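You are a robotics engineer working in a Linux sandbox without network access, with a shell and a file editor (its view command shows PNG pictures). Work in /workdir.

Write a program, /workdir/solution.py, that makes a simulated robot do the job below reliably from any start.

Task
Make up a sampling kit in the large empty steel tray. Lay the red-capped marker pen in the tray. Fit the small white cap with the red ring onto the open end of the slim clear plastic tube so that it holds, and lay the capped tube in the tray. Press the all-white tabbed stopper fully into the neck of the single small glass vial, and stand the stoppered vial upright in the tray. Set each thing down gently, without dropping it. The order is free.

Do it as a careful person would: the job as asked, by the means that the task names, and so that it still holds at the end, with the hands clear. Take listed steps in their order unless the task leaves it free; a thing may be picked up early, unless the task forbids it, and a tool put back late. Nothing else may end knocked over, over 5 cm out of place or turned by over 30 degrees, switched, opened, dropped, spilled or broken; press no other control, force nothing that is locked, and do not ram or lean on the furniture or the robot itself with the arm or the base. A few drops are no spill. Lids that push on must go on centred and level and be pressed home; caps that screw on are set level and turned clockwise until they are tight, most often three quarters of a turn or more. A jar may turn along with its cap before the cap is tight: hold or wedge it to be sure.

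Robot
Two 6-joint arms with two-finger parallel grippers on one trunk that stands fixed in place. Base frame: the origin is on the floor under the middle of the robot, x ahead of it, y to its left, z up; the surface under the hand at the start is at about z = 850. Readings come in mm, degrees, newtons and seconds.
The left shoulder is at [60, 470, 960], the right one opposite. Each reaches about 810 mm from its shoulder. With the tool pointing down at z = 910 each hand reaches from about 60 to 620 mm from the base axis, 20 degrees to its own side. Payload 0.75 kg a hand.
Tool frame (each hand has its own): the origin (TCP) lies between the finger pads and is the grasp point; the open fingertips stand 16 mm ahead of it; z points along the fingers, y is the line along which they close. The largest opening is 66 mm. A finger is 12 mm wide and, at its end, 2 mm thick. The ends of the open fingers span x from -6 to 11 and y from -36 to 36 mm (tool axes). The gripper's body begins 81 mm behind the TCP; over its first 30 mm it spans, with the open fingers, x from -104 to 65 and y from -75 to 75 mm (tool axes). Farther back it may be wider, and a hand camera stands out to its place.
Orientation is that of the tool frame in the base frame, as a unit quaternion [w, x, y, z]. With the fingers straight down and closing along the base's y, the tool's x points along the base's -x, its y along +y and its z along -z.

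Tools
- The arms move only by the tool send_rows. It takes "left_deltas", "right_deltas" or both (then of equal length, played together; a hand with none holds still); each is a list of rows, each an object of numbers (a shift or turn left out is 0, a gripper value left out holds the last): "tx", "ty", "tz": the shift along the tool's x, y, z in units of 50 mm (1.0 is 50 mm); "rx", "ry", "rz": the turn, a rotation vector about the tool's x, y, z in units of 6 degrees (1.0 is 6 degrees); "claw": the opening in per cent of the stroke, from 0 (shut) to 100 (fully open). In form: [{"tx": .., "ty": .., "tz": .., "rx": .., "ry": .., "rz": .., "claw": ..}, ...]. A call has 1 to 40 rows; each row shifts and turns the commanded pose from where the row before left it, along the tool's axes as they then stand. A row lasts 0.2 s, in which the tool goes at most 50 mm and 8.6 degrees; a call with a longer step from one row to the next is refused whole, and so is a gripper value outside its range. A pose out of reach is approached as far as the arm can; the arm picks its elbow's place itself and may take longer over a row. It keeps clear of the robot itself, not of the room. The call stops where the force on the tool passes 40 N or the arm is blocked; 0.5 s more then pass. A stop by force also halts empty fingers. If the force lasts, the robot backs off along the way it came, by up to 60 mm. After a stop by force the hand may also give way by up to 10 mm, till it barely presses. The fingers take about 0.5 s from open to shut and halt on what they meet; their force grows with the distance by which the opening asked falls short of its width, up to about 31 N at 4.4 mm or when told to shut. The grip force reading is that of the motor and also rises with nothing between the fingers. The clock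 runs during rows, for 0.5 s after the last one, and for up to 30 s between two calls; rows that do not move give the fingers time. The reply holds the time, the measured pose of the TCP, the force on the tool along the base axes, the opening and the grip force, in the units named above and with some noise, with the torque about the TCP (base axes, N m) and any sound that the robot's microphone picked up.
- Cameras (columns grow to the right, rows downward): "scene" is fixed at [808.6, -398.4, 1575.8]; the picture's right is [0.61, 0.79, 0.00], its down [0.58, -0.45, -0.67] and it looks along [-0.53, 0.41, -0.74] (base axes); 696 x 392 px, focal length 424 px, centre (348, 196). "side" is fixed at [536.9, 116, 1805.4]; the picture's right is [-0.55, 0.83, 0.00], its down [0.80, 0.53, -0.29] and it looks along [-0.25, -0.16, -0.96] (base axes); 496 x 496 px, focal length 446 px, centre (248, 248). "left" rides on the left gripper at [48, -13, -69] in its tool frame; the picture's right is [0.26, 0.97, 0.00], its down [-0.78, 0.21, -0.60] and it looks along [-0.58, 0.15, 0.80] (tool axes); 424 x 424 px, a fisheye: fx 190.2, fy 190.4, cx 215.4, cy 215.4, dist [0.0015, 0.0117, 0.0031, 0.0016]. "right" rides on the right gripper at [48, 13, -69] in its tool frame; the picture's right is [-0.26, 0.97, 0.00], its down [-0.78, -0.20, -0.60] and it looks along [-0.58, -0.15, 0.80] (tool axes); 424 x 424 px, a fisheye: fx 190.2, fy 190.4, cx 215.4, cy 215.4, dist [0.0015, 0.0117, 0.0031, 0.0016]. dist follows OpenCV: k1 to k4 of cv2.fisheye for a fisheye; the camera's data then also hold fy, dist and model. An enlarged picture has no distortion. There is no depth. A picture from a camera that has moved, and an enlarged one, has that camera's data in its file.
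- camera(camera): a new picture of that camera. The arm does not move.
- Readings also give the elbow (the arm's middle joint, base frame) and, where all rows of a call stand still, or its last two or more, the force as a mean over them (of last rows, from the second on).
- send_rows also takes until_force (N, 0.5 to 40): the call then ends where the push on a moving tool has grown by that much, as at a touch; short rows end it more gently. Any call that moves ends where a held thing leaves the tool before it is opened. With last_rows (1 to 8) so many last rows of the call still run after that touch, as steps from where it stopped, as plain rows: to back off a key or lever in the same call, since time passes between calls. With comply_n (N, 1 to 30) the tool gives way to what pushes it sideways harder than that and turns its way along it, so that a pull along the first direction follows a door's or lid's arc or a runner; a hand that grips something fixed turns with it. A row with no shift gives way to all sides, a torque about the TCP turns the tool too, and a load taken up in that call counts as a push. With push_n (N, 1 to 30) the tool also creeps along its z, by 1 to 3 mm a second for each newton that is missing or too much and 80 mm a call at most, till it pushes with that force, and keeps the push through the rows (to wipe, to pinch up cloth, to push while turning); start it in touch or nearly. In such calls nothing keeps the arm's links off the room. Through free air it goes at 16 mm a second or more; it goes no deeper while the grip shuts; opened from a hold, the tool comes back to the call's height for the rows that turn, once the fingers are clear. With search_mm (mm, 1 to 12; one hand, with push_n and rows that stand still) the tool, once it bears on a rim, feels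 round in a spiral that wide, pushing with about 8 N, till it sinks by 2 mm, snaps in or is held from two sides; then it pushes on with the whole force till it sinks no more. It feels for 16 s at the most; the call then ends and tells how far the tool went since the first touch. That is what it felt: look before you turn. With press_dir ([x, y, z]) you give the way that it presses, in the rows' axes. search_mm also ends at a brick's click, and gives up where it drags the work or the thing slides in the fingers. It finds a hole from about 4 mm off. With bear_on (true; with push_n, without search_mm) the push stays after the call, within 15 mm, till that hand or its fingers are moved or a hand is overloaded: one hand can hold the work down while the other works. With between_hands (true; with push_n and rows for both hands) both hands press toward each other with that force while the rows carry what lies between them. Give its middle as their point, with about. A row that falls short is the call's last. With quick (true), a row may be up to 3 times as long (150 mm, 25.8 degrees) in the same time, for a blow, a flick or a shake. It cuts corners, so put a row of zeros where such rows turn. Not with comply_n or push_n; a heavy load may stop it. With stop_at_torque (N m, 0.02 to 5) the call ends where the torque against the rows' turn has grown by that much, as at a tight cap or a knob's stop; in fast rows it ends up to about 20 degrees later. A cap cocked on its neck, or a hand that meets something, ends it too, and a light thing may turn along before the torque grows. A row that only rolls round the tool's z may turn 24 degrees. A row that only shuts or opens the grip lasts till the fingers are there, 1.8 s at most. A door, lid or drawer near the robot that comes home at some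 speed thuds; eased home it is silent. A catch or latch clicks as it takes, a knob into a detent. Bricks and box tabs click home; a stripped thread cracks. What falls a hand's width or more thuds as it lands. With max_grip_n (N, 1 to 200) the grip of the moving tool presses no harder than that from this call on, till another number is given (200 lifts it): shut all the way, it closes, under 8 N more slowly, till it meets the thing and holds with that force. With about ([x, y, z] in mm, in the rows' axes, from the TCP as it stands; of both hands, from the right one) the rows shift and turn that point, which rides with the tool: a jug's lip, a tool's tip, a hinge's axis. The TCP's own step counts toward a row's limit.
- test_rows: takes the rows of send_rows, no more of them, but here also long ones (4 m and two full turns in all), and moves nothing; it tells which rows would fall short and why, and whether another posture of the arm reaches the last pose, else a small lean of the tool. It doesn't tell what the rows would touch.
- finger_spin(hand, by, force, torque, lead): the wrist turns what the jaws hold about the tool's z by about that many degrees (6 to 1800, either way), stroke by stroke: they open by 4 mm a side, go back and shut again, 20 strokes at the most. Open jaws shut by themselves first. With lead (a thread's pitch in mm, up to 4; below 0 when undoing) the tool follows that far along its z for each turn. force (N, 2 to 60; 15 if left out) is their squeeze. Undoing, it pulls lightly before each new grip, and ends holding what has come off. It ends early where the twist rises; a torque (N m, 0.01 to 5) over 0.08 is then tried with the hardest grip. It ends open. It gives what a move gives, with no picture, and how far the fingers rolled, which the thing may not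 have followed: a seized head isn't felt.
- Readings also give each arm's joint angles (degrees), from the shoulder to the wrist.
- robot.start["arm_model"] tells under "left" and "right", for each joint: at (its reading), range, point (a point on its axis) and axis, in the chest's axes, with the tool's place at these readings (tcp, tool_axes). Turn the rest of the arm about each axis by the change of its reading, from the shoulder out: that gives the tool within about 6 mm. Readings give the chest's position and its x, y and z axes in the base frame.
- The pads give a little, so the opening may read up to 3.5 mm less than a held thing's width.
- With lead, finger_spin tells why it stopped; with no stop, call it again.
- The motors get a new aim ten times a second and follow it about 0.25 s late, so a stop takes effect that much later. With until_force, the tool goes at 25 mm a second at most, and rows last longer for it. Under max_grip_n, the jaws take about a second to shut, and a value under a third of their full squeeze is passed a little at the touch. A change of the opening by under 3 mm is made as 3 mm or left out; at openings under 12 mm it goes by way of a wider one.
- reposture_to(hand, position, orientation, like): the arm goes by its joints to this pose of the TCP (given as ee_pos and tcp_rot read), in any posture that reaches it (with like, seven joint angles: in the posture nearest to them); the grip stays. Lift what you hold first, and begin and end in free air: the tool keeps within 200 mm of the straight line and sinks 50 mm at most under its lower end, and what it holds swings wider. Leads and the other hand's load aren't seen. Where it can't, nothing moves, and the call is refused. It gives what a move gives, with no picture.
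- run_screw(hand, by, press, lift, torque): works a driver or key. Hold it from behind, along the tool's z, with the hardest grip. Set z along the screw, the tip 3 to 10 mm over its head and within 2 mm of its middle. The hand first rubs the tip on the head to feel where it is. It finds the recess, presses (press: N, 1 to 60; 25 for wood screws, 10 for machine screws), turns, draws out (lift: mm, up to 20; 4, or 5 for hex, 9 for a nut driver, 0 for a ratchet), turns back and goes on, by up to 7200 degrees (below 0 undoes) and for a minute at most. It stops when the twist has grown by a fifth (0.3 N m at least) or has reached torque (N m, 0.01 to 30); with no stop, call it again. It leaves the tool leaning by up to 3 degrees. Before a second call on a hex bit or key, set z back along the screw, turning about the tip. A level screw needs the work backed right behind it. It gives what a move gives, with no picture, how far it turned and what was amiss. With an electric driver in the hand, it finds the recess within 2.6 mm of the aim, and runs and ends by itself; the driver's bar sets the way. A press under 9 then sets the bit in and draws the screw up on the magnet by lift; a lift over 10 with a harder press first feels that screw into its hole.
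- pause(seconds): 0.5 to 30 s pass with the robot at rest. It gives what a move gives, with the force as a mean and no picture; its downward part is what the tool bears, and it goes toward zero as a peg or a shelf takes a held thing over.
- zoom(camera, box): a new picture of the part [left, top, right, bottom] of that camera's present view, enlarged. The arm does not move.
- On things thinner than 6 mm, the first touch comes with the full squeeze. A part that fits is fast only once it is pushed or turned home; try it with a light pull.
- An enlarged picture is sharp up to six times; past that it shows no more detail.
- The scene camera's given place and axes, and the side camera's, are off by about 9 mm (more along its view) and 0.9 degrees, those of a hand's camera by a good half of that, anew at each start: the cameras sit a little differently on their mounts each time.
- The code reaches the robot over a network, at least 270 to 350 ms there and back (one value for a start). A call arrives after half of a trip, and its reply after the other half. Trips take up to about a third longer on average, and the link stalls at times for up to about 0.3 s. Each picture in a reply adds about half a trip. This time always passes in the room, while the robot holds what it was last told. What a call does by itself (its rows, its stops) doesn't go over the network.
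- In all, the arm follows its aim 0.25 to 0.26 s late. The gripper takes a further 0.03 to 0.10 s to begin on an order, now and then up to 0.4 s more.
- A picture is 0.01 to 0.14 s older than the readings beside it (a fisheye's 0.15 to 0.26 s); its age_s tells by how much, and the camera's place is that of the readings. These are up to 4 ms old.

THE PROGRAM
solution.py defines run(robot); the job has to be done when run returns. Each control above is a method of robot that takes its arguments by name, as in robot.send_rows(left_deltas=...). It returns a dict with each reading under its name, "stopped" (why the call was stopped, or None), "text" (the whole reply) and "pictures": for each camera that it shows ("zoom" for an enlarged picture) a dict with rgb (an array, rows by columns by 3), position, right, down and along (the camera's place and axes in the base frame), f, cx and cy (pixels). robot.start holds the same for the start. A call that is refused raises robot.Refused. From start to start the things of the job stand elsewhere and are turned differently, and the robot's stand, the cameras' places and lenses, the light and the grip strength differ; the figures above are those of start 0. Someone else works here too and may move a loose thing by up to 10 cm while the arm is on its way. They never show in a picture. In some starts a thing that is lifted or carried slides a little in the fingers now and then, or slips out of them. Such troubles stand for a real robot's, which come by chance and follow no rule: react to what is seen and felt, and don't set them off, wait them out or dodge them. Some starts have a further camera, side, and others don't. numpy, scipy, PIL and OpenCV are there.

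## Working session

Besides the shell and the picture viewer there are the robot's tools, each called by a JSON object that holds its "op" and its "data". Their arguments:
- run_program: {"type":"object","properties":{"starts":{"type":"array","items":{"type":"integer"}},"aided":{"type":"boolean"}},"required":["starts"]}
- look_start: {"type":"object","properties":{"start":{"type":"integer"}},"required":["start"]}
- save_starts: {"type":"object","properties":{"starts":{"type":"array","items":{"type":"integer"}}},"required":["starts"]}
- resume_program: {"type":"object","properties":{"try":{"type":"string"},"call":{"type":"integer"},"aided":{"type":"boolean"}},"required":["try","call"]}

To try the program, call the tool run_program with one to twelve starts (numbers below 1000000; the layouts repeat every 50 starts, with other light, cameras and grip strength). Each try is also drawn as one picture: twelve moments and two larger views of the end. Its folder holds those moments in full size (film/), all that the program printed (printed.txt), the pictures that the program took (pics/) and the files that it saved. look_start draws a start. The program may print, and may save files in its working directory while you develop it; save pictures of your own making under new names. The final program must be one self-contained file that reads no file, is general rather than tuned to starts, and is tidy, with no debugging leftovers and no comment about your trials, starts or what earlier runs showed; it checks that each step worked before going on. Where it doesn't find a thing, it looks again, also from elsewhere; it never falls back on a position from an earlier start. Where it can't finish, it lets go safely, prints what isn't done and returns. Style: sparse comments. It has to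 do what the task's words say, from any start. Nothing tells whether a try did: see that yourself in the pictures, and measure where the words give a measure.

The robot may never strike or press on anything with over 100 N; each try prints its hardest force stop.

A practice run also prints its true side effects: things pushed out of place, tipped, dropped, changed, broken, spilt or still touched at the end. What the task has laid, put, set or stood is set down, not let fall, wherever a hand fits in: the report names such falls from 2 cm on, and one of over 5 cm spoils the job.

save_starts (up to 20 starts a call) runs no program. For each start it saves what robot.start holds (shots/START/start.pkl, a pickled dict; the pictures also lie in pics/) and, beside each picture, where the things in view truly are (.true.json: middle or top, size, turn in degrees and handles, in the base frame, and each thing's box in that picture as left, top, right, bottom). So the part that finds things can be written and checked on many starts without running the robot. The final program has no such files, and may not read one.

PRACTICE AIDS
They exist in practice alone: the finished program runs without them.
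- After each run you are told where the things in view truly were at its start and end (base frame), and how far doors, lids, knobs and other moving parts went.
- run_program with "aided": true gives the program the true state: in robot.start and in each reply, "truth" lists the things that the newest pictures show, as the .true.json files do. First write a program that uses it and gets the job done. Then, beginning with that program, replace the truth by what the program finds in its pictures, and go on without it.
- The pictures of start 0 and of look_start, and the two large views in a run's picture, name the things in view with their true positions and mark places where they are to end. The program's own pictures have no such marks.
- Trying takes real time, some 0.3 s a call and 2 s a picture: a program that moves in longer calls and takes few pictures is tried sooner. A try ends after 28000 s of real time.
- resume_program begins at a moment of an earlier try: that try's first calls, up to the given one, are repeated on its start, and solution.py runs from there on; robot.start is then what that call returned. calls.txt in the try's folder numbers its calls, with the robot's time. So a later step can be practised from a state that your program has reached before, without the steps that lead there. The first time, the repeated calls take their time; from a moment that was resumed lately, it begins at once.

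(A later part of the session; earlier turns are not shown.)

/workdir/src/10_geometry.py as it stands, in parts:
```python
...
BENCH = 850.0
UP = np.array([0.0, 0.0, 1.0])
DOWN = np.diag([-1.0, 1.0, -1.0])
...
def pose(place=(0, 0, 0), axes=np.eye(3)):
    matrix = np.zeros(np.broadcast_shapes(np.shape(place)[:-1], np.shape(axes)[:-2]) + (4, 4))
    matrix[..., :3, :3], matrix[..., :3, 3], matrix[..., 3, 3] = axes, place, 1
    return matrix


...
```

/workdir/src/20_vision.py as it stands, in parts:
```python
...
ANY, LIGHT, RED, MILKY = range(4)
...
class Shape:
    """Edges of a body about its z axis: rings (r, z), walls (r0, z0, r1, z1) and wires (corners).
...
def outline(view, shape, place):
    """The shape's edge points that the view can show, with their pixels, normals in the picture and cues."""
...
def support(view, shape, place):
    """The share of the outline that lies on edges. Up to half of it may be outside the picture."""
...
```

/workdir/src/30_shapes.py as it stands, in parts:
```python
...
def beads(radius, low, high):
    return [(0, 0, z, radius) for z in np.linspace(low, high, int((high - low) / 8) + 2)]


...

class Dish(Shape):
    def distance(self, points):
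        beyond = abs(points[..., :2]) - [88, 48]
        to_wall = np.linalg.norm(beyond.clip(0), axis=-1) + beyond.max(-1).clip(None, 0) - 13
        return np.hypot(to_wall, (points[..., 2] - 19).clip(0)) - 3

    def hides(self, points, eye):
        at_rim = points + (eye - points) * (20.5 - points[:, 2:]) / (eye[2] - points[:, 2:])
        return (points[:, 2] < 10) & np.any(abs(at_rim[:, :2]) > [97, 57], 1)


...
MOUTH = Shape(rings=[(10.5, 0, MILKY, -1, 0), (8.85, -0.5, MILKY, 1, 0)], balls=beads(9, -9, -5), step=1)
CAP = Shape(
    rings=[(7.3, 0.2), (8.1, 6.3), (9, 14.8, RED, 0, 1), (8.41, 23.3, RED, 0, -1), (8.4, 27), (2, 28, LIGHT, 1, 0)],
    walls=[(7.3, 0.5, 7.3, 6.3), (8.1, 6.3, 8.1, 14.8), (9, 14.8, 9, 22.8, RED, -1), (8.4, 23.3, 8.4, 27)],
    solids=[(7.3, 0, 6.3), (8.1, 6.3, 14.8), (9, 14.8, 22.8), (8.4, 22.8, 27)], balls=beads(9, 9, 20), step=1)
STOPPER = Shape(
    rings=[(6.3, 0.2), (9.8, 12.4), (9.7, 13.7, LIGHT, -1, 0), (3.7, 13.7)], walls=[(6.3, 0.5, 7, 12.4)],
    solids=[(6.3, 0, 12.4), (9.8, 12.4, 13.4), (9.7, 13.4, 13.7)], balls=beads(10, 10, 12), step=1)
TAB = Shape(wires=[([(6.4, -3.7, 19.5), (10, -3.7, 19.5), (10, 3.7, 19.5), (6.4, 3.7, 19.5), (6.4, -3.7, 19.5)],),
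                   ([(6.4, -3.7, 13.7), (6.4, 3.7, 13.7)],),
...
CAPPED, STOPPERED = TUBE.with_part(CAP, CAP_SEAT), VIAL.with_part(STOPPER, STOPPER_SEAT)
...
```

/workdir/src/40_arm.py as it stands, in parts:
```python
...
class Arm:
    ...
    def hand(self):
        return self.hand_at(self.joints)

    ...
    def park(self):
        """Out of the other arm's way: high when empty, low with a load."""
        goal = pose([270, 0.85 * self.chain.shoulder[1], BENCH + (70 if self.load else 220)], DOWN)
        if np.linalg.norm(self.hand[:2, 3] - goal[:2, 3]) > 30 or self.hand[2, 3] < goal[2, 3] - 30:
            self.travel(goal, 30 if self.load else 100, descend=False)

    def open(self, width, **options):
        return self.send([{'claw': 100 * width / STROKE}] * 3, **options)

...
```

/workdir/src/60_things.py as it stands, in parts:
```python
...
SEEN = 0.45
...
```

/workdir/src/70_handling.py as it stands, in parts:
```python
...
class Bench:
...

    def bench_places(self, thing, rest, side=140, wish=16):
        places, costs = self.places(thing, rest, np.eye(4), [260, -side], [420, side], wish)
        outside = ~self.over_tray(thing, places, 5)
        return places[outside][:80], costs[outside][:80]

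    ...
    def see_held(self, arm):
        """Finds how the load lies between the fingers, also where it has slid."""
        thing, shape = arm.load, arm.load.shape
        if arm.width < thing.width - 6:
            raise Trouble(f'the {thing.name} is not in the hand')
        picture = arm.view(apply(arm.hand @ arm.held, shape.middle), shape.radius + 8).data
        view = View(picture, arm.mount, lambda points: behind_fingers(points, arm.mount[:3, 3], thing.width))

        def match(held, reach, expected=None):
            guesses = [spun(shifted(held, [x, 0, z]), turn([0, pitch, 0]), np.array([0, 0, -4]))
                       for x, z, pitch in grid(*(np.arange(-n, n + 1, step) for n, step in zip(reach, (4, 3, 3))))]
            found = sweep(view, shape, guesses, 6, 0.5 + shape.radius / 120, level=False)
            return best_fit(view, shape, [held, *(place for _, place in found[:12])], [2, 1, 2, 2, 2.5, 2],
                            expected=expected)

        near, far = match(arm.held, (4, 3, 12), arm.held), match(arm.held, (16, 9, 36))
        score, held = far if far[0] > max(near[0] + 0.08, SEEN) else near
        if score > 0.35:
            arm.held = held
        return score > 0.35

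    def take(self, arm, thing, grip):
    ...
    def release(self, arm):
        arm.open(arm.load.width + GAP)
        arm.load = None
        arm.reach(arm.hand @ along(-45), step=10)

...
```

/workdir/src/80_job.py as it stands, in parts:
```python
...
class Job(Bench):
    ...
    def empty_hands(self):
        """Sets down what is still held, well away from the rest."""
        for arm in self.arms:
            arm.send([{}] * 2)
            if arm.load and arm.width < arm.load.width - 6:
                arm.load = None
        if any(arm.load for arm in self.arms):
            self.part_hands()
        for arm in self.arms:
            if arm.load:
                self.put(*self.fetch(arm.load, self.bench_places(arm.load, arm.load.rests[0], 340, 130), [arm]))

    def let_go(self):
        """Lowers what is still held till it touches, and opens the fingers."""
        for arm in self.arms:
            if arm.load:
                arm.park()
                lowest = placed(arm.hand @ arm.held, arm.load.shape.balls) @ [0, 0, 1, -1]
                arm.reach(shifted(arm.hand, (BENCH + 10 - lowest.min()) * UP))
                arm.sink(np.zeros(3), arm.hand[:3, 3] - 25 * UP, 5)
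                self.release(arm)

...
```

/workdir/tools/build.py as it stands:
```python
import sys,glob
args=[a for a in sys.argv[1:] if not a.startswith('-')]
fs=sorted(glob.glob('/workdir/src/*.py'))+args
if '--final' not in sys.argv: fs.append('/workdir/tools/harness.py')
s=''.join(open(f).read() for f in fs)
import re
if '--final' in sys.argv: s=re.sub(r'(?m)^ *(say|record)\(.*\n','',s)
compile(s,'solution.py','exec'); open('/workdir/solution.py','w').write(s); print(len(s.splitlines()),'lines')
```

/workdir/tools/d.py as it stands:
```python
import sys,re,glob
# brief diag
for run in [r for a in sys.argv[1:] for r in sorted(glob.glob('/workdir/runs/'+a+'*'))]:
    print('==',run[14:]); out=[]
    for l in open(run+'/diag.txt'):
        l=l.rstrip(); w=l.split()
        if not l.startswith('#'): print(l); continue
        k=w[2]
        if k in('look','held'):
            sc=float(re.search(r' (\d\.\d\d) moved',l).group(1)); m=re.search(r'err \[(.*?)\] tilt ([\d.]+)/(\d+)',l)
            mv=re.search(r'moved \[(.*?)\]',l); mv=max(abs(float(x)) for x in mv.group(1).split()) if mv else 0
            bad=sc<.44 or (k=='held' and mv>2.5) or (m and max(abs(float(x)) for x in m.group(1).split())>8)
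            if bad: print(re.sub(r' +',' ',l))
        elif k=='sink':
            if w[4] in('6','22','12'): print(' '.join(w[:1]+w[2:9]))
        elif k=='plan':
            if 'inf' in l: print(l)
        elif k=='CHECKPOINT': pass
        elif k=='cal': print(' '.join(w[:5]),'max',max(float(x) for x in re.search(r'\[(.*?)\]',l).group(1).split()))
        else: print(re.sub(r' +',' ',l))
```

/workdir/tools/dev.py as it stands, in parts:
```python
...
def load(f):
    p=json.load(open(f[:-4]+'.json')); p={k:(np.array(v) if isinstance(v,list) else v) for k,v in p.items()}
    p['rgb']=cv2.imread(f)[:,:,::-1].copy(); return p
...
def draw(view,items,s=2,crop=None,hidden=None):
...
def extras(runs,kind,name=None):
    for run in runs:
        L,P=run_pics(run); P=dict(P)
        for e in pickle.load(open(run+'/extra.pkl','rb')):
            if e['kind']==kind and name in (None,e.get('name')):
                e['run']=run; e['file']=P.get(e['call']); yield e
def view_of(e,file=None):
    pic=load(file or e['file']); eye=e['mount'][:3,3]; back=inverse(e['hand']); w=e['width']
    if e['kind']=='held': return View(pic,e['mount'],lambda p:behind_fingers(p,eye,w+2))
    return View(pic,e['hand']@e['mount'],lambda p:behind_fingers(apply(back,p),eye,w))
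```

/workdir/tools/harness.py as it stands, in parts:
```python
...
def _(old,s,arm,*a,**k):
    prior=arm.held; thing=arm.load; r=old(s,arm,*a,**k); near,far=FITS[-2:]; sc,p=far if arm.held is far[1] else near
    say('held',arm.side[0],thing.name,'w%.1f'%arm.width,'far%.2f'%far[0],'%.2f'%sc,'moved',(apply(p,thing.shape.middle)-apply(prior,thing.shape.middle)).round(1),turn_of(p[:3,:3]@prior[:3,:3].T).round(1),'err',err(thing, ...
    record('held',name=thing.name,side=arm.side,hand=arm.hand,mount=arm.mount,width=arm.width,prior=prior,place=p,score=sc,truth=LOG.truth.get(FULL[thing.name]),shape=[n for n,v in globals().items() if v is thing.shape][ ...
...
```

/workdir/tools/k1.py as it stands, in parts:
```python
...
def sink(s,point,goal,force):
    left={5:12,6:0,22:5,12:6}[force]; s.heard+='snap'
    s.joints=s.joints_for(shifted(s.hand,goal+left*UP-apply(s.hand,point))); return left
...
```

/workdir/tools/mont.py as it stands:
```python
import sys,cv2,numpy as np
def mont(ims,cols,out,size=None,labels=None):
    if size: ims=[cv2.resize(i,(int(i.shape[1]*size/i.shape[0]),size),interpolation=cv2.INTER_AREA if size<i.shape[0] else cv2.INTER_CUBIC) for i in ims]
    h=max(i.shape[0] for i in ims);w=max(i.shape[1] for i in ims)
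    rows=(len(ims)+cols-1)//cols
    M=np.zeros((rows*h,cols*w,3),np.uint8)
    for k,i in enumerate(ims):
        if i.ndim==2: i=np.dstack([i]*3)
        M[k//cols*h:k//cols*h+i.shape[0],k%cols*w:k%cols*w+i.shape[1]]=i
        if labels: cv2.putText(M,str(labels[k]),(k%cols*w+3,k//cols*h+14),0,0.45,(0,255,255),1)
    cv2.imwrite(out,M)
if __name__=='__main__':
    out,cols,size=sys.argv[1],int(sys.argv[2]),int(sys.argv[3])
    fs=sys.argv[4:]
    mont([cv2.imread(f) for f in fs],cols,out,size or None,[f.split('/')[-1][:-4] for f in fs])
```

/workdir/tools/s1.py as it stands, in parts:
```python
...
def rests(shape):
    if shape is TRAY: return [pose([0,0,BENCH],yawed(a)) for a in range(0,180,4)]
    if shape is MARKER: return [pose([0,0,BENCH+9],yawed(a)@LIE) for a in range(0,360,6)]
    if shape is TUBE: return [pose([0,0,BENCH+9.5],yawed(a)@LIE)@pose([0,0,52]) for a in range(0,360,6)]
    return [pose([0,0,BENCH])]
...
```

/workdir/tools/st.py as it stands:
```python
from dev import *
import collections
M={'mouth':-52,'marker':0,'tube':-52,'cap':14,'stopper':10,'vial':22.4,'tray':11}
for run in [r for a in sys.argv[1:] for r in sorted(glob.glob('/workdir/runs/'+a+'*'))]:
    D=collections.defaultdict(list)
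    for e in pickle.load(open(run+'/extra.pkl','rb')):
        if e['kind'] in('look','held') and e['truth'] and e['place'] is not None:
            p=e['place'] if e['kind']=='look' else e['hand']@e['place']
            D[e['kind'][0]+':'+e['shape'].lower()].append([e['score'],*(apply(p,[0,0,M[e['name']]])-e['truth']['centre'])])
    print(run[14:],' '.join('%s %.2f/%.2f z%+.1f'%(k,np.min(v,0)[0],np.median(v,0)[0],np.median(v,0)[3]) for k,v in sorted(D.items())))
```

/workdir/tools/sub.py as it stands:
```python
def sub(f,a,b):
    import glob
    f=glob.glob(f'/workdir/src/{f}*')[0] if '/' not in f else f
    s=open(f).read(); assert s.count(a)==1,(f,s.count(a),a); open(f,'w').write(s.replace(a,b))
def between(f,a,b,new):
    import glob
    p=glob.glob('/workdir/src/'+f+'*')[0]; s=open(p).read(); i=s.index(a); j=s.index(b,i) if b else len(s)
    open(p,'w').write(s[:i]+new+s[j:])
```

```bash
cd /workdir; python3 - <<'E'
import sys; sys.path.insert(0,'tools')
from sub import sub,between
between('30','STOPPER = Shape(','TAB = Shape','''STOPPER = white_stopper(ANY)
STOPPER.from_afar = white_stopper(LIGHT)
''')
sub('30','''class Dish(Shape):''','''def white_stopper(cue):
    return Shape(rings=[(6.3, 0.2), (9.8, 12.4), (9.7, 13.7, cue, -1, 0), (3.75, 13.7)], walls=[(6.3, 0.5, 7, 12.4)],
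                 solids=[(6.3, 0, 12.4), (9.8, 12.4, 13.4), (9.7, 13.4, 13.7)], balls=beads(10, 10, 12), step=1)


class Dish(Shape):''')
sub('70','''        score, held = far if far[0] > max(near[0] + 0.08, SEEN) else near
        if score > 0.35:
            arm.held = held
        return score > 0.35
''','''        shown = len(outline(view, shape, far[1])[0]) / len(outline(view, shape, arm.held)[0])
        score, held = far if far[0] * min(shown + 0.2, 1) > max(near[0] + 0.1, SEEN) else near
        if score > max(support(view, shape, arm.held) + 0.02, 0.35):
            arm.held = held
''')
sub('40','''        """Out of the other arm's way: high when empty, low with a load."""
        goal = pose([270, 0.85 * self.chain.shoulder[1], BENCH + (70 if self.load else 220)], DOWN)
''','''        """Out of the other arm's way: high when empty, low over the bench with a load."""
        y = 0.85 * self.chain.shoulder[1]
        goal = pose([330, min(y, 280), BENCH + 30] if self.load else [270, y, BENCH + 220], DOWN)
''')
sub('70','''    def bench_places(self, thing, rest, side=140, wish=16):
        places, costs = self.places(thing, rest, np.eye(4), [260, -side], [420, side], wish)''','''    def bench_places(self, thing, rest, sides=(-140, 140), wish=16):
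        places, costs = self.places(thing, rest, np.eye(4), [275, sides[0]], [420, sides[1]], wish)''')
sub('80',"arm.load.rests[0], 340, 130)","arm.load.rests[0], (-340, 250), 130)")
sub('80','''                arm.sink(np.zeros(3), arm.hand[:3, 3] - 25 * UP, 5)
                self.release(arm)''','''                if arm.sink(np.zeros(3), arm.hand[:3, 3] - 40 * UP, 5) > 1:
                    self.release(arm)''')
s=open('tools/harness.py').read()
s=s.replace("'FAR'*(p is far[1]))","'FAR'*(p is far[1]),'kept'*(arm.held is prior))")
open('tools/harness.py','w').write(s)
s=open('tools/d.py').read()
s=s.replace("or (m and max(abs(float(x)) for x in m.group(1).split())>8)","or 'FAR' in l or (m and max(abs(float(x)) for x in m.group(1).split())>15)").replace("elif k=='CHECKPOINT': pass","elif k=='CHECKPOINT' or (k=='fingers' and float(w[4])>.75) or (k=='search' and not out): pass\n        elif k=='STEP': out.append(1); print(w[0],w[1],l[l.index('['):][:22],end=' ')")
open('tools/d.py','w').write(s)
E
python3 tools/build.py; cat > /tmp/mon.sh <<'E'
for i in $(seq 1 40); do sleep 30; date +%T; free -m | sed -n 2p; top -bn1 | sed -n '8,13p' | awk '{print $9,$10,$11,$12}' | tr '\n' ';'; echo; done > /tmp/mon.txt
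E
nohup bash /tmp/mon.sh >/dev/null 2>&1 &
```

```text
1472 lines
```

{"op": "run_program", "data": {"starts": [5,6,7,8], "aided": true}}

```text
start 5: the program ran to its end; ended at 1059 s after 442 calls; force stops 0; side effects: none; picture: runs/030_start5/film.png
truly, at the start (base frame, mm): marker pen middle [390.0, 180.0, 859.0], turned 9.0 degrees; steel instrument tray top [476.0, -74.0, 851.0], turned -66.0 degrees; plastic reservoir tube middle [298.0, 22.0, 859.0], turned -91.0 degrees; white tabbed stopper middle [295.0, -181.0, 860.0], turned -43.0 degrees; vial neck top [442.0, -228.0, 882.0], turned 152.0 degrees; empty glass vial middle [442.0, -228.0, 872.0], turned 152.0 degrees; red-ringed cap middle [250.0, -100.0, 864.0], turned -90.0 degrees; steel instrument tray middle [476.0, -74.0, 861.0], turned -66.0 degrees; lab balance tare button middle [691.0, 120.0, 911.0], slid to -0.0 (shut 0.0, open 2.0)
truly, at the end (base frame, mm): marker pen middle [490.0, -54.0, 860.0], turned -60.0 degrees; steel instrument tray top [476.0, -74.0, 851.0], turned -66.0 degrees; plastic reservoir tube middle [455.0, -73.0, 861.0], turned 19.0 degrees; white tabbed stopper middle [515.0, -137.0, 894.0], turned -10.0 degrees; vial neck top [514.0, -137.0, 884.0], turned -162.0 degrees; empty glass vial middle [514.0, -137.0, 874.0], turned -162.0 degrees; red-ringed cap middle [474.0, -129.0, 862.0], turned -161.0 degrees; steel instrument tray middle [476.0, -74.0, 861.0], turned -66.0 degrees
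truly, parts that move: lab balance tare button slides from 0 (shut) to 2 (open) mm: -0 at the start, -0 to -0 on the way, -0 at the end; lab balance side door slides from 0 (shut) to 108 (open) mm: 0 at the start, 0 to 0 on the way, 0 at the end; front carton flap turns from 0 (shut) to 180 (open) degrees: 104 at the start, 104 to 104 on the way, 104 at the end; back carton flap turns from 0 (shut) to 180 (open) degrees: 104 at the start, 104 to 104 on the way, 104 at the end
The kit is made up.

start 6: the program ran to its end; ended at 1230 s after 507 calls; force stops 0; side effects: none; picture: runs/030_start6/film.png
truly, at the start (base frame, mm): marker pen middle [501.0, 287.0, 859.0], turned 52.0 degrees; steel instrument tray top [503.0, 63.0, 851.0], turned 113.0 degrees; plastic reservoir tube middle [298.0, 172.0, 859.0], turned -91.0 degrees; white tabbed stopper middle [316.0, 65.0, 860.0], turned 62.0 degrees; vial neck top [374.0, -156.0, 882.0], turned 135.0 degrees; empty glass vial middle [374.0, -156.0, 872.0], turned 135.0 degrees; red-ringed cap middle [250.0, 50.0, 864.0], turned -90.0 degrees; steel instrument tray middle [503.0, 63.0, 861.0], turned 113.0 degrees
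truly, at the end (base frame, mm): marker pen middle [486.0, 55.0, 860.0], turned -59.0 degrees; steel instrument tray top [503.0, 63.0, 851.0], turned 113.0 degrees; plastic reservoir tube middle [523.0, 74.0, 861.0], turned -157.0 degrees; white tabbed stopper middle [493.0, -7.0, 894.0], turned 6.0 degrees; vial neck top [492.0, -7.0, 884.0], turned 149.0 degrees; empty glass vial middle [492.0, -7.0, 874.0], turned 149.0 degrees; red-ringed cap middle [501.0, 128.0, 862.0], turned -158.0 degrees
truly, parts that move: lab balance tare button slides from 0 (shut) to 2 (open) mm: -0 at the start, -0 to -0 on the way, -0 at the end; lab balance side door slides from 0 (shut) to 108 (open) mm: 0 at the start, 0 to 0 on the way, 0 at the end; front carton flap turns from 0 (shut) to 180 (open) degrees: 104 at the start, 104 to 104 on the way, 104 at the end; back carton flap turns from 0 (shut) to 180 (open) degrees: 104 at the start, 104 to 104 on the way, 104 at the end
The kit is made up.

start 7: the program ran to its end; ended at 1105 s after 451 calls; force stops 0; side effects: none; picture: runs/030_start7/film.png
truly, at the start (base frame, mm): marker pen middle [233.0, 206.0, 859.0], turned -119.0 degrees; steel instrument tray top [464.0, -89.0, 851.0], turned 88.0 degrees; plastic reservoir tube middle [298.0, 72.0, 859.0], turned -91.0 degrees; white tabbed stopper middle [275.0, -314.0, 860.0], turned 69.0 degrees; vial neck top [412.0, -277.0, 882.0], turned 9.0 degrees; empty glass vial middle [412.0, -277.0, 872.0], turned 9.0 degrees; red-ringed cap middle [250.0, -50.0, 864.0], turned -90.0 degrees; steel instrument tray middle [464.0, -89.0, 861.0], turned 88.0 degrees
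truly, at the end (base frame, mm): marker pen middle [442.0, -85.0, 860.0], turned -92.0 degrees; steel instrument tray top [464.0, -89.0, 851.0], turned 88.0 degrees; plastic reservoir tube middle [483.0, -85.0, 861.0], turned 0.0 degrees; white tabbed stopper middle [460.0, -167.0, 894.0], turned -50.0 degrees; vial neck top [459.0, -167.0, 884.0], turned -116.0 degrees; empty glass vial middle [459.0, -167.0, 874.0], turned -116.0 degrees; red-ringed cap middle [483.0, -144.0, 862.0], turned -180.0 degrees; steel instrument tray middle [464.0, -89.0, 861.0], turned 88.0 degrees
truly, parts that move: lab balance tare button slides from 0 (shut) to 2 (open) mm: -0 at the start, -0 to -0 on the way, -0 at the end; lab balance side door slides from 0 (shut) to 108 (open) mm: 0 at the start, 0 to 0 on the way, 0 at the end; front carton flap turns from 0 (shut) to 180 (open) degrees: 104 at the start, 104 to 104 on the way, 104 at the end; third drawer slides from 0 (shut) to 455 (open) mm: 0 at the start, 0 to 0 on the way, 0 at the end
The kit is made up.

start 8: the program ran to its end; ended at 1023 s after 405 calls; force stops 0; side effects: none; picture: runs/030_start8/film.png
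truly, at the start (base frame, mm): marker pen middle [359.0, 245.0, 859.0], turned -99.0 degrees; steel instrument tray top [495.0, 33.0, 851.0], turned -27.0 degrees; plastic reservoir tube middle [298.0, 122.0, 859.0], turned -91.0 degrees; white tabbed stopper middle [247.0, -226.0, 860.0], turned 56.0 degrees; vial neck top [358.0, -181.0, 882.0], turned -108.0 degrees; empty glass vial middle [358.0, -181.0, 872.0], turned -108.0 degrees; red-ringed cap middle [250.0, 0.0, 864.0], turned -90.0 degrees; steel instrument tray middle [495.0, 33.0, 861.0], turned -27.0 degrees
truly, at the end (base frame, mm): marker pen middle [491.0, 58.0, 860.0], turned 160.0 degrees; steel instrument tray top [495.0, 34.0, 851.0], turned -27.0 degrees; plastic reservoir tube middle [483.0, 9.0, 861.0], turned -120.0 degrees; white tabbed stopper middle [550.0, 2.0, 894.0], turned 71.0 degrees; vial neck top [551.0, 1.0, 884.0], turned -41.0 degrees; empty glass vial middle [551.0, 1.0, 874.0], turned -41.0 degrees
truly, parts that move: lab balance tare button slides from 0 (shut) to 2 (open) mm: -0 at the start, -0 to -0 on the way, -0 at the end; lab balance side door slides from 0 (shut) to 108 (open) mm: 0 at the start, 0 to 0 on the way, 0 at the end; front carton flap turns from 0 (shut) to 180 (open) degrees: 104 at the start, 104 to 104 on the way, 104 at the end; back carton flap turns from 0 (shut) to 180 (open) degrees: 104 at the start, 104 to 104 on the way, 104 at the end
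The kit is made up.
```

```bash
cd /workdir; python3 tools/d.py 030; sed -n '10,21p' /tmp/mon.txt; cd tools; python3 st.py 029 030
```

```text
== 030_start5
#50 t185 cal True 14 max 1.8
#81 t283 look r tube (48) 0.44 moved [37.1 -2.5 -2.3] err [ 298.9 -394.6 -1.7] tilt 89.3/89
#82 t283 look r tube (rec:.35:.31) 0.35 moved [-0.6 0.1 2. ] err [ 298.3 -394.5 0.3] tilt 89.0/89
#88 t299 ['lay the marker in th #136 t402 ['cap the tube'] #160 t462 meeting left [280.19 -55.03 954. ] tilt 75 cam down [ -88. 56. 61. 78. 77. -114.] [61. 34. 62. 2. 82. 17.]
#213 sink r 6 left 0.0 n 18
#225 t600 SOUND snap
#240 sink r 22 left -0.8 n 27
#244 t638 ['lay the tube in the  #309 t787 ['put the stopper in t #343 sink r 6 left -0.5 n 15
#345 t858 ['press the stopper ho #380 sink r 12 left 5.0 n 25
#381 t924 ['stand the vial in th #424 t1007 [] #442 t1058 end; cpu 128
== 030_start6
#52 t203 cal True 14 max 6.4
#87 t329 look r tube (48) 0.43 moved [ -8.7 -26.2 -0.4] err [ 301.9 -396.4 0.3] tilt 89.2/89
#88 t329 look r tube (rec:.37:.31) 0.37 moved [-0.1 -0.1 -0.6] err [ 301.9 -396.4 -0.4] tilt 89.1/89
#91 t337 look r tube (48) 0.41 moved [ 30.2 -31.6 -0.1] err [ 318.1 -399.3 0.5] tilt 89.0/89
#92 t337 look r tube (rec:.32:.26) 0.32 moved [-0.1 -0. 0.4] err [ 317.9 -399.3 0.8] tilt 89.1/89
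#98 t354 ['lay the marker in th #142 t449 ['cap the tube'] #168 t514 meeting left [286.82 -64.65 954. ] tilt 75 cam down [-47. 56. 62. -77. 78. 116.] [ 58. 25. 76. 8. 68. -30.]
#219 sink r 6 left 4.7 n 18
#245 sink r 6 left 4.7 n 19
#270 sink r 6 left 4.7 n 17
#298 sink r 6 left -0.4 n 19
#311 t793 SOUND snap
#327 sink r 22 left 1.7 n 29
#330 t832 ['lay the tube in the  #363 t909 ['put the stopper in t #408 sink r 6 left 0.1 n 20
#410 t1011 ['press the stopper ho #438 sink r 12 left 7.2 n 20
#439 t1069 ['stand the vial in th #484 t1162 [] #507 t1229 end; cpu 143
== 030_start7
#50 t192 cal True 14 max 2.1
#84 t302 ['lay the marker in th #166 t488 ['cap the tube'] #189 t543 meeting left [286.4 -58.24 954. ] tilt 74 cam down [ -88. 56. 62. 78. 76. -117.] [61. 34. 63. -2. 86. 16.]
#243 sink r 6 left 0.0 n 21
#253 t677 SOUND snap
#263 sink r 22 left 4.2 n 20
#267 t706 ['lay the tube in the  #334 t859 ['put the stopper in t #366 sink r 6 left -1.1 n 14
#368 t926 ['press the stopper ho #394 sink r 12 left 7.6 n 18
#395 t978 ['stand the vial in th #432 t1053 [] #451 t1105 end; cpu 137
== 030_start8
#50 t193 cal True 14 max 1.8
#84 t315 ['lay the marker in th #132 t419 ['cap the tube'] #160 t489 meeting left [316.58 -81.02 954. ] tilt 74 cam down [-46. 55. 62. -83. 68. 110.] [55. 33. 64. 4. 83. 46.]
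#208 sink r 6 left 0.3 n 16
#220 t613 SOUND snap
#232 sink r 22 left 0.1 n 24
#236 t646 ['lay the tube in the  #266 t708 ['put the stopper in t #302 sink r 6 left 2.5 n 15
#304 t794 ['press the stopper ho #331 sink r 12 left 7.0 n 20
#332 t849 ['stand the vial in th #382 t956 [] #405 t1023 end; cpu 131
10:34:03
Mem:            3984         627        3183          13         398        3357
5.0 0.4 0:00.06 python3.13;0.0 0.4 0:54.35 process_a+;0.0 0.0 0:00.00 kthreadd;0.0 0.0 0:00.00 pool_work+;0.0 0.0 0:00.00 kworker/R+;0.0 0.0 0:00.00 kworker/R+;
10:34:33
Mem:            3984        1034        2767          13         407        2949
0.0 0.4 0:54.46 process_a+;0.0 0.0 0:00.00 kthreadd;0.0 0.0 0:00.00 pool_work+;0.0 0.0 0:00.00 kworker/R+;0.0 0.0 0:00.00 kworker/R+;0.0 0.0 0:00.00 kworker/R+;
10:35:03
Mem:            3984        1117        2684          13         407        2866
5.0 0.6 1:40.20 python3.13;0.0 0.4 0:54.55 process_a+;0.0 0.0 0:00.00 kthreadd;0.0 0.0 0:00.00 pool_work+;0.0 0.0 0:00.00 kworker/R+;0.0 0.0 0:00.00 kworker/R+;
10:35:33
Mem:            3984        1131        2691          13         386        2853
5.0 0.6 1:40.35 python3.13;0.0 0.4 0:54.66 process_a+;0.0 0.0 0:00.00 kthreadd;0.0 0.0 0:00.00 pool_work+;0.0 0.0 0:00.00 kworker/R+;0.0 0.0 0:00.00 kworker/R+;
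029_start0 h:cap 0.61/0.61 z-0.2 h:capped 0.65/0.67 z-0.5 h:marker 0.68/0.69 z-0.8 h:stopper 0.33/0.36 z-2.6 h:stoppered 0.64/0.66 z-3.7 h:tube 0.80/0.82 z-0.9 l:cap 0.68/0.71 z-0.3 l:capped 0.66/0.70 z+0.0 l:marker 0.70/0.74 z-0.5 l:mouth 0.48/0.49 z-0.0 l:stopper 0.70/0.75 z-1.3 l:stoppered 0.55/0.65 z-2.8 l:tray 0.69/0.84 z+0.1 l:tube 0.71/0.77 z+0.9 l:vial 0.75/0.81 z-3.2
029_start2 h:cap 0.68/0.70 z-0.8 h:capped 0.56/0.61 z-1.2 h:marker 0.68/0.73 z-0.9 h:stopper 0.52/0.52 z-1.6 h:stoppered 0.71/0.72 z-1.0 h:tube 0.70/0.73 z-1.7 l:cap 0.66/0.70 z-0.6 l:capped 0.49/0.57 z-1.0 l:marker 0.69/0.83 z-0.5 l:mouth 0.54/0.55 z-0.7 l:stopper 0.57/0.61 z+0.2 l:stoppered 0.65/0.68 z-0.8 l:tray 0.64/0.66 z-0.5 l:tube 0.56/0.68 z+0.1 l:vial 0.70/0.78 z-0.6
029_start5 h:marker 0.79/0.79 z-37.9 l:cap 0.77/0.78 z-1.3 l:marker 0.71/0.76 z-0.0 l:stopper 0.77/0.81 z-1.2 l:tray 0.83/0.83 z-0.6 l:tube 0.68/0.69 z+1.0 l:vial 0.24/0.36 z-1.0
030_start5 h:cap 0.69/0.69 z-2.2 h:capped 0.67/0.70 z-1.6 h:marker 0.71/0.71 z-1.8 h:stopper 0.68/0.69 z-1.9 h:stoppered 0.68/0.69 z-1.1 h:tube 0.57/0.65 z-0.9 l:cap 0.72/0.77 z-1.3 l:capped 0.64/0.70 z-0.6 l:marker 0.70/0.78 z-0.8 l:mouth 0.70/0.70 z-1.2 l:stopper 0.74/0.78 z-0.7 l:stoppered 0.66/0.72 z-0.6 l:tray 0.60/0.69 z-0.4 l:tube 0.35/0.70 z+0.3 l:vial 0.79/0.83 z-1.6
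030_start6 h:cap 0.63/0.71 z+0.6 h:capped 0.70/0.70 z-0.1 h:marker 0.77/0.78 z-0.7 h:stopper 0.67/0.68 z-2.3 h:stoppered 0.70/0.71 z-0.7 h:tube 0.75/0.80 z+0.2 l:cap 0.72/0.77 z+0.6 l:capped 0.66/0.68 z+0.1 l:marker 0.77/0.79 z-0.3 l:mouth 0.54/0.58 z+0.2 l:stopper 0.68/0.74 z-1.3 l:stoppered 0.56/0.74 z-1.3 l:tray 0.56/0.72 z+0.8 l:tube 0.32/0.58 z+0.9 l:vial 0.69/0.82 z-1.0
030_start7 h:cap 0.60/0.63 z-2.7 h:capped 0.55/0.57 z-2.5 h:marker 0.72/0.79 z-1.5 h:stopper 0.64/0.66 z-2.1 h:stoppered 0.67/0.68 z-2.0 h:tube 0.63/0.74 z-0.5 l:cap 0.65/0.70 z-2.2 l:capped 0.46/0.55 z-1.5 l:marker 0.69/0.79 z-0.8 l:mouth 0.63/0.65 z-0.6 l:stopper 0.72/0.77 z-0.7 l:stoppered 0.65/0.68 z-1.7 l:tray 0.51/0.68 z-0.6 l:tube 0.70/0.77 z+1.9 l:vial 0.76/0.79 z-1.1
030_start8 h:cap 0.65/0.67 z-1.4 h:capped 0.65/0.65 z-0.1 h:marker 0.63/0.64 z-0.5 h:stopper 0.64/0.67 z-2.1 h:stoppered 0.72/0.72 z-1.0 h:tube 0.69/0.76 z-0.5 l:cap 0.71/0.73 z-1.4 l:capped 0.59/0.60 z-0.9 l:marker 0.62/0.74 z-0.3 l:mouth 0.79/0.79 z-1.4 l:stopper 0.66/0.74 z-0.5 l:stoppered 0.64/0.69 z-1.5 l:tray 0.67/0.81 z-0.0 l:tube 0.71/0.72 z+1.4 l:vial 0.73/0.82 z-1.8
```

View /workdir/runs/030_start7/film.png

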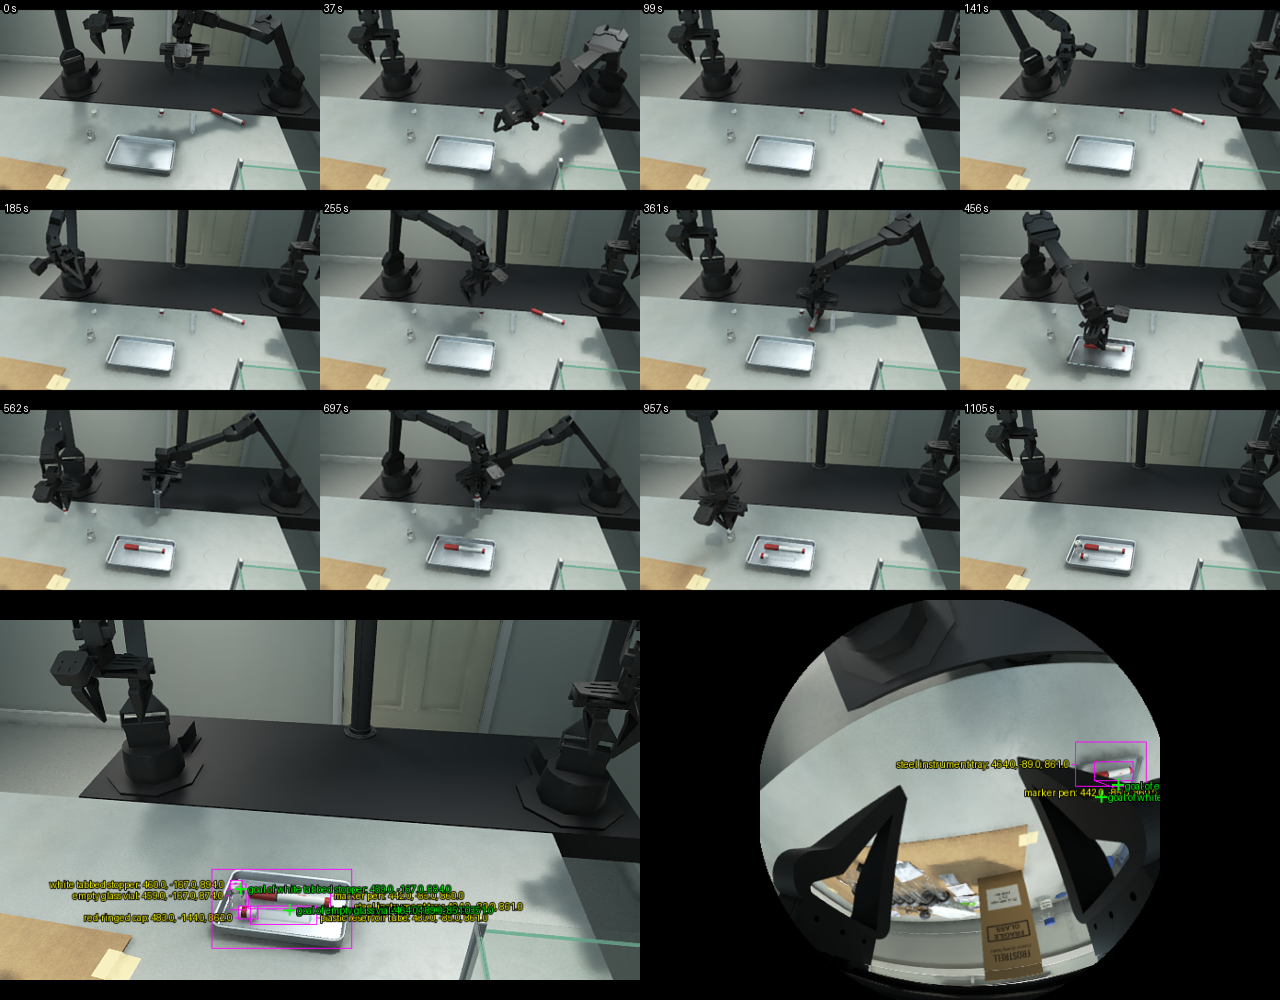

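```bash
cd /workdir; sed -n '/meeting/,/snap/p' runs/030_start6/diag.txt; cd tools; cat > t10.py <<'E'
from dev import *
run='../runs/030_start6'
M=list(extras([run],'look','mouth')); H=list(extras([run],'held','cap'))
ims=[draw(view_of(e),[(MOUTH,e['place'])],s=1.1) for e in M[:4]]+[draw(view_of(e),[(CAP,e['place'])],s=1.1) for e in H[:4]]
C=sorted([e for e in extras(glob.glob('../runs/029*')+glob.glob('../runs/030*'),'look','tube') if e['shape']=='CAPPED'],key=lambda e:e['score'])
print([(e['run'][-10:],e['call'],round(e['score'],2)) for e in C[:6]])
ims+=[draw(view_of(e),[(CAPPED,e['place'])],s=1.1) for e in C[:4]]
cv2.imwrite('../v/a.png',np.vstack([np.hstack(ims[i:i+4]) for i in (0,4,8)]))
E
python3 t10.py
```

```text
#168 t514 meeting left [286.82 -64.65 954.  ] tilt 75 cam down [-47.  56.  62. -77.  78. 116.] [ 58.  25.  76.   8.  68. -30.]
#172 t528 held l tube w16.9 far0.75 0.75 moved [-0.1  0.  -0.1] [-0.1  0.  -0.1] err [ 3.1 -2.8  0.6] tilt 0.2/0  kept
#192 t567 sink l 5 left 12.5 n 19 miss [-0.31  0.03] max 1.3 push 5.1 [ 1.1 -1.6 10.4]
#195 t574 held r cap w16.4 far0.71 0.71 moved [ 0.2  0.1 -0.2] [-0.3  0.2  0.1] err [ 3.  -2.   0.6] tilt 1.0/0  
#196 t574 look r mouth (10) 0.60 moved [-0.8  1.5  1. ] err [ 2.4 -1.3  0.4] tilt 0.4/0
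#200 t583 held r cap w16.4 far0.71 0.71 moved [ 0. -0. -0.] [ 0.  -0.1  0. ] err [ 3.6 -1.5  0.3] tilt 0.5/0  kept
#201 t583 look r mouth (4) 0.56 moved [ 0.2 -0.1  0.7] err [ 3.6 -0.5  0. ] tilt 0.4/0
#219 t619 sink r 6 left 4.7 n 18 miss [ 0.35 -0.72] max 1.0 push 7.3 [-1.2 -1.  10.4]
#222 t624 held r cap w16.4 far0.72 0.72 moved [ 0.   0.  -0.1] [ 0.1 -0.2 -0. ] err [ 3.  -2.1  0.9] tilt 0.1/1  kept
#223 t624 look r mouth (10) 0.62 moved [-0.5 -0.4 -0.1] err [ 3.1 -0.9  1. ] tilt 0.4/0
#225 t630 held r cap w16.4 far0.70 0.70 moved [ 0.  -0.  -0.1] [ 0.1 -0.2 -0. ] err [ 3.4 -2.1  0.6] tilt 0.2/0  kept
#226 t630 look r mouth (4) 0.54 moved [0.2 0.1 0. ] err [ 3.3 -0.9 -0. ] tilt 0.4/0
#245 t669 sink r 6 left 4.7 n 19 miss [ 0.27 -0.51] max 0.6 push 6.1 [-3.6 -5.5  7.8]
#249 t676 held r cap w16.4 far0.71 0.71 moved [ 0.1  0.  -0.1] [ 0.1 -0.2 -0. ] err [ 3.8 -2.   0.1] tilt 0.3/0  kept
#250 t676 look r mouth (10) 0.62 moved [ 0.   0.  -0.1] err [ 3.3 -0.8 -0.1] tilt 0.4/0
#252 t681 held r cap w16.4 far0.71 0.71 moved [ 0.   0.  -0.1] [ 0.1 -0.2 -0. ] err [ 3.7 -1.6  0. ] tilt 0.1/0  kept
#253 t681 look r mouth (4) 0.55 moved [-0.1 -0.1  0.1] err [ 3.3 -0.9  0. ] tilt 0.3/0
#270 t716 sink r 6 left 4.7 n 17 miss [ 0.49 -0.2 ] max 0.6 push 6.4 [ 1.2  3.6 11.9]
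#273 t721 held r cap w16.4 far0.72 0.72 moved [-0.1 -0.   0.1] [0.1 0.1 0. ] err [ 3.1 -1.9  1. ] tilt 0.2/1  kept
#274 t721 look r mouth (10) 0.62 moved [-0.2 -0.1  0.6] err [ 3.1 -1.   0.6] tilt 0.3/0
#278 t730 held r cap w16.4 far0.71 0.71 moved [ 0.1  0.  -0.2] [ 0.1 -0.2 -0. ] err [ 3.  -1.9  0.2] tilt 0.4/1  kept
#279 t730 look r mouth (4) 0.56 moved [-0.1  0.2 -0.2] err [ 3.  -0.8  0.4] tilt 0.3/0
#298 t768 sink r 6 left -0.4 n 19 miss [0.75 0.02] max 0.9 push 0.0 [-5.4 -6.2  0.2]
#311 t793 SOUND snap
[('030_start7', 449, 0.46), ('029_start2', 516, 0.49), ('029_start2', 365, 0.49), ('030_start7', 334, 0.5), ('030_start7', 448, 0.52), ('029_start2', 517, 0.53)]
```

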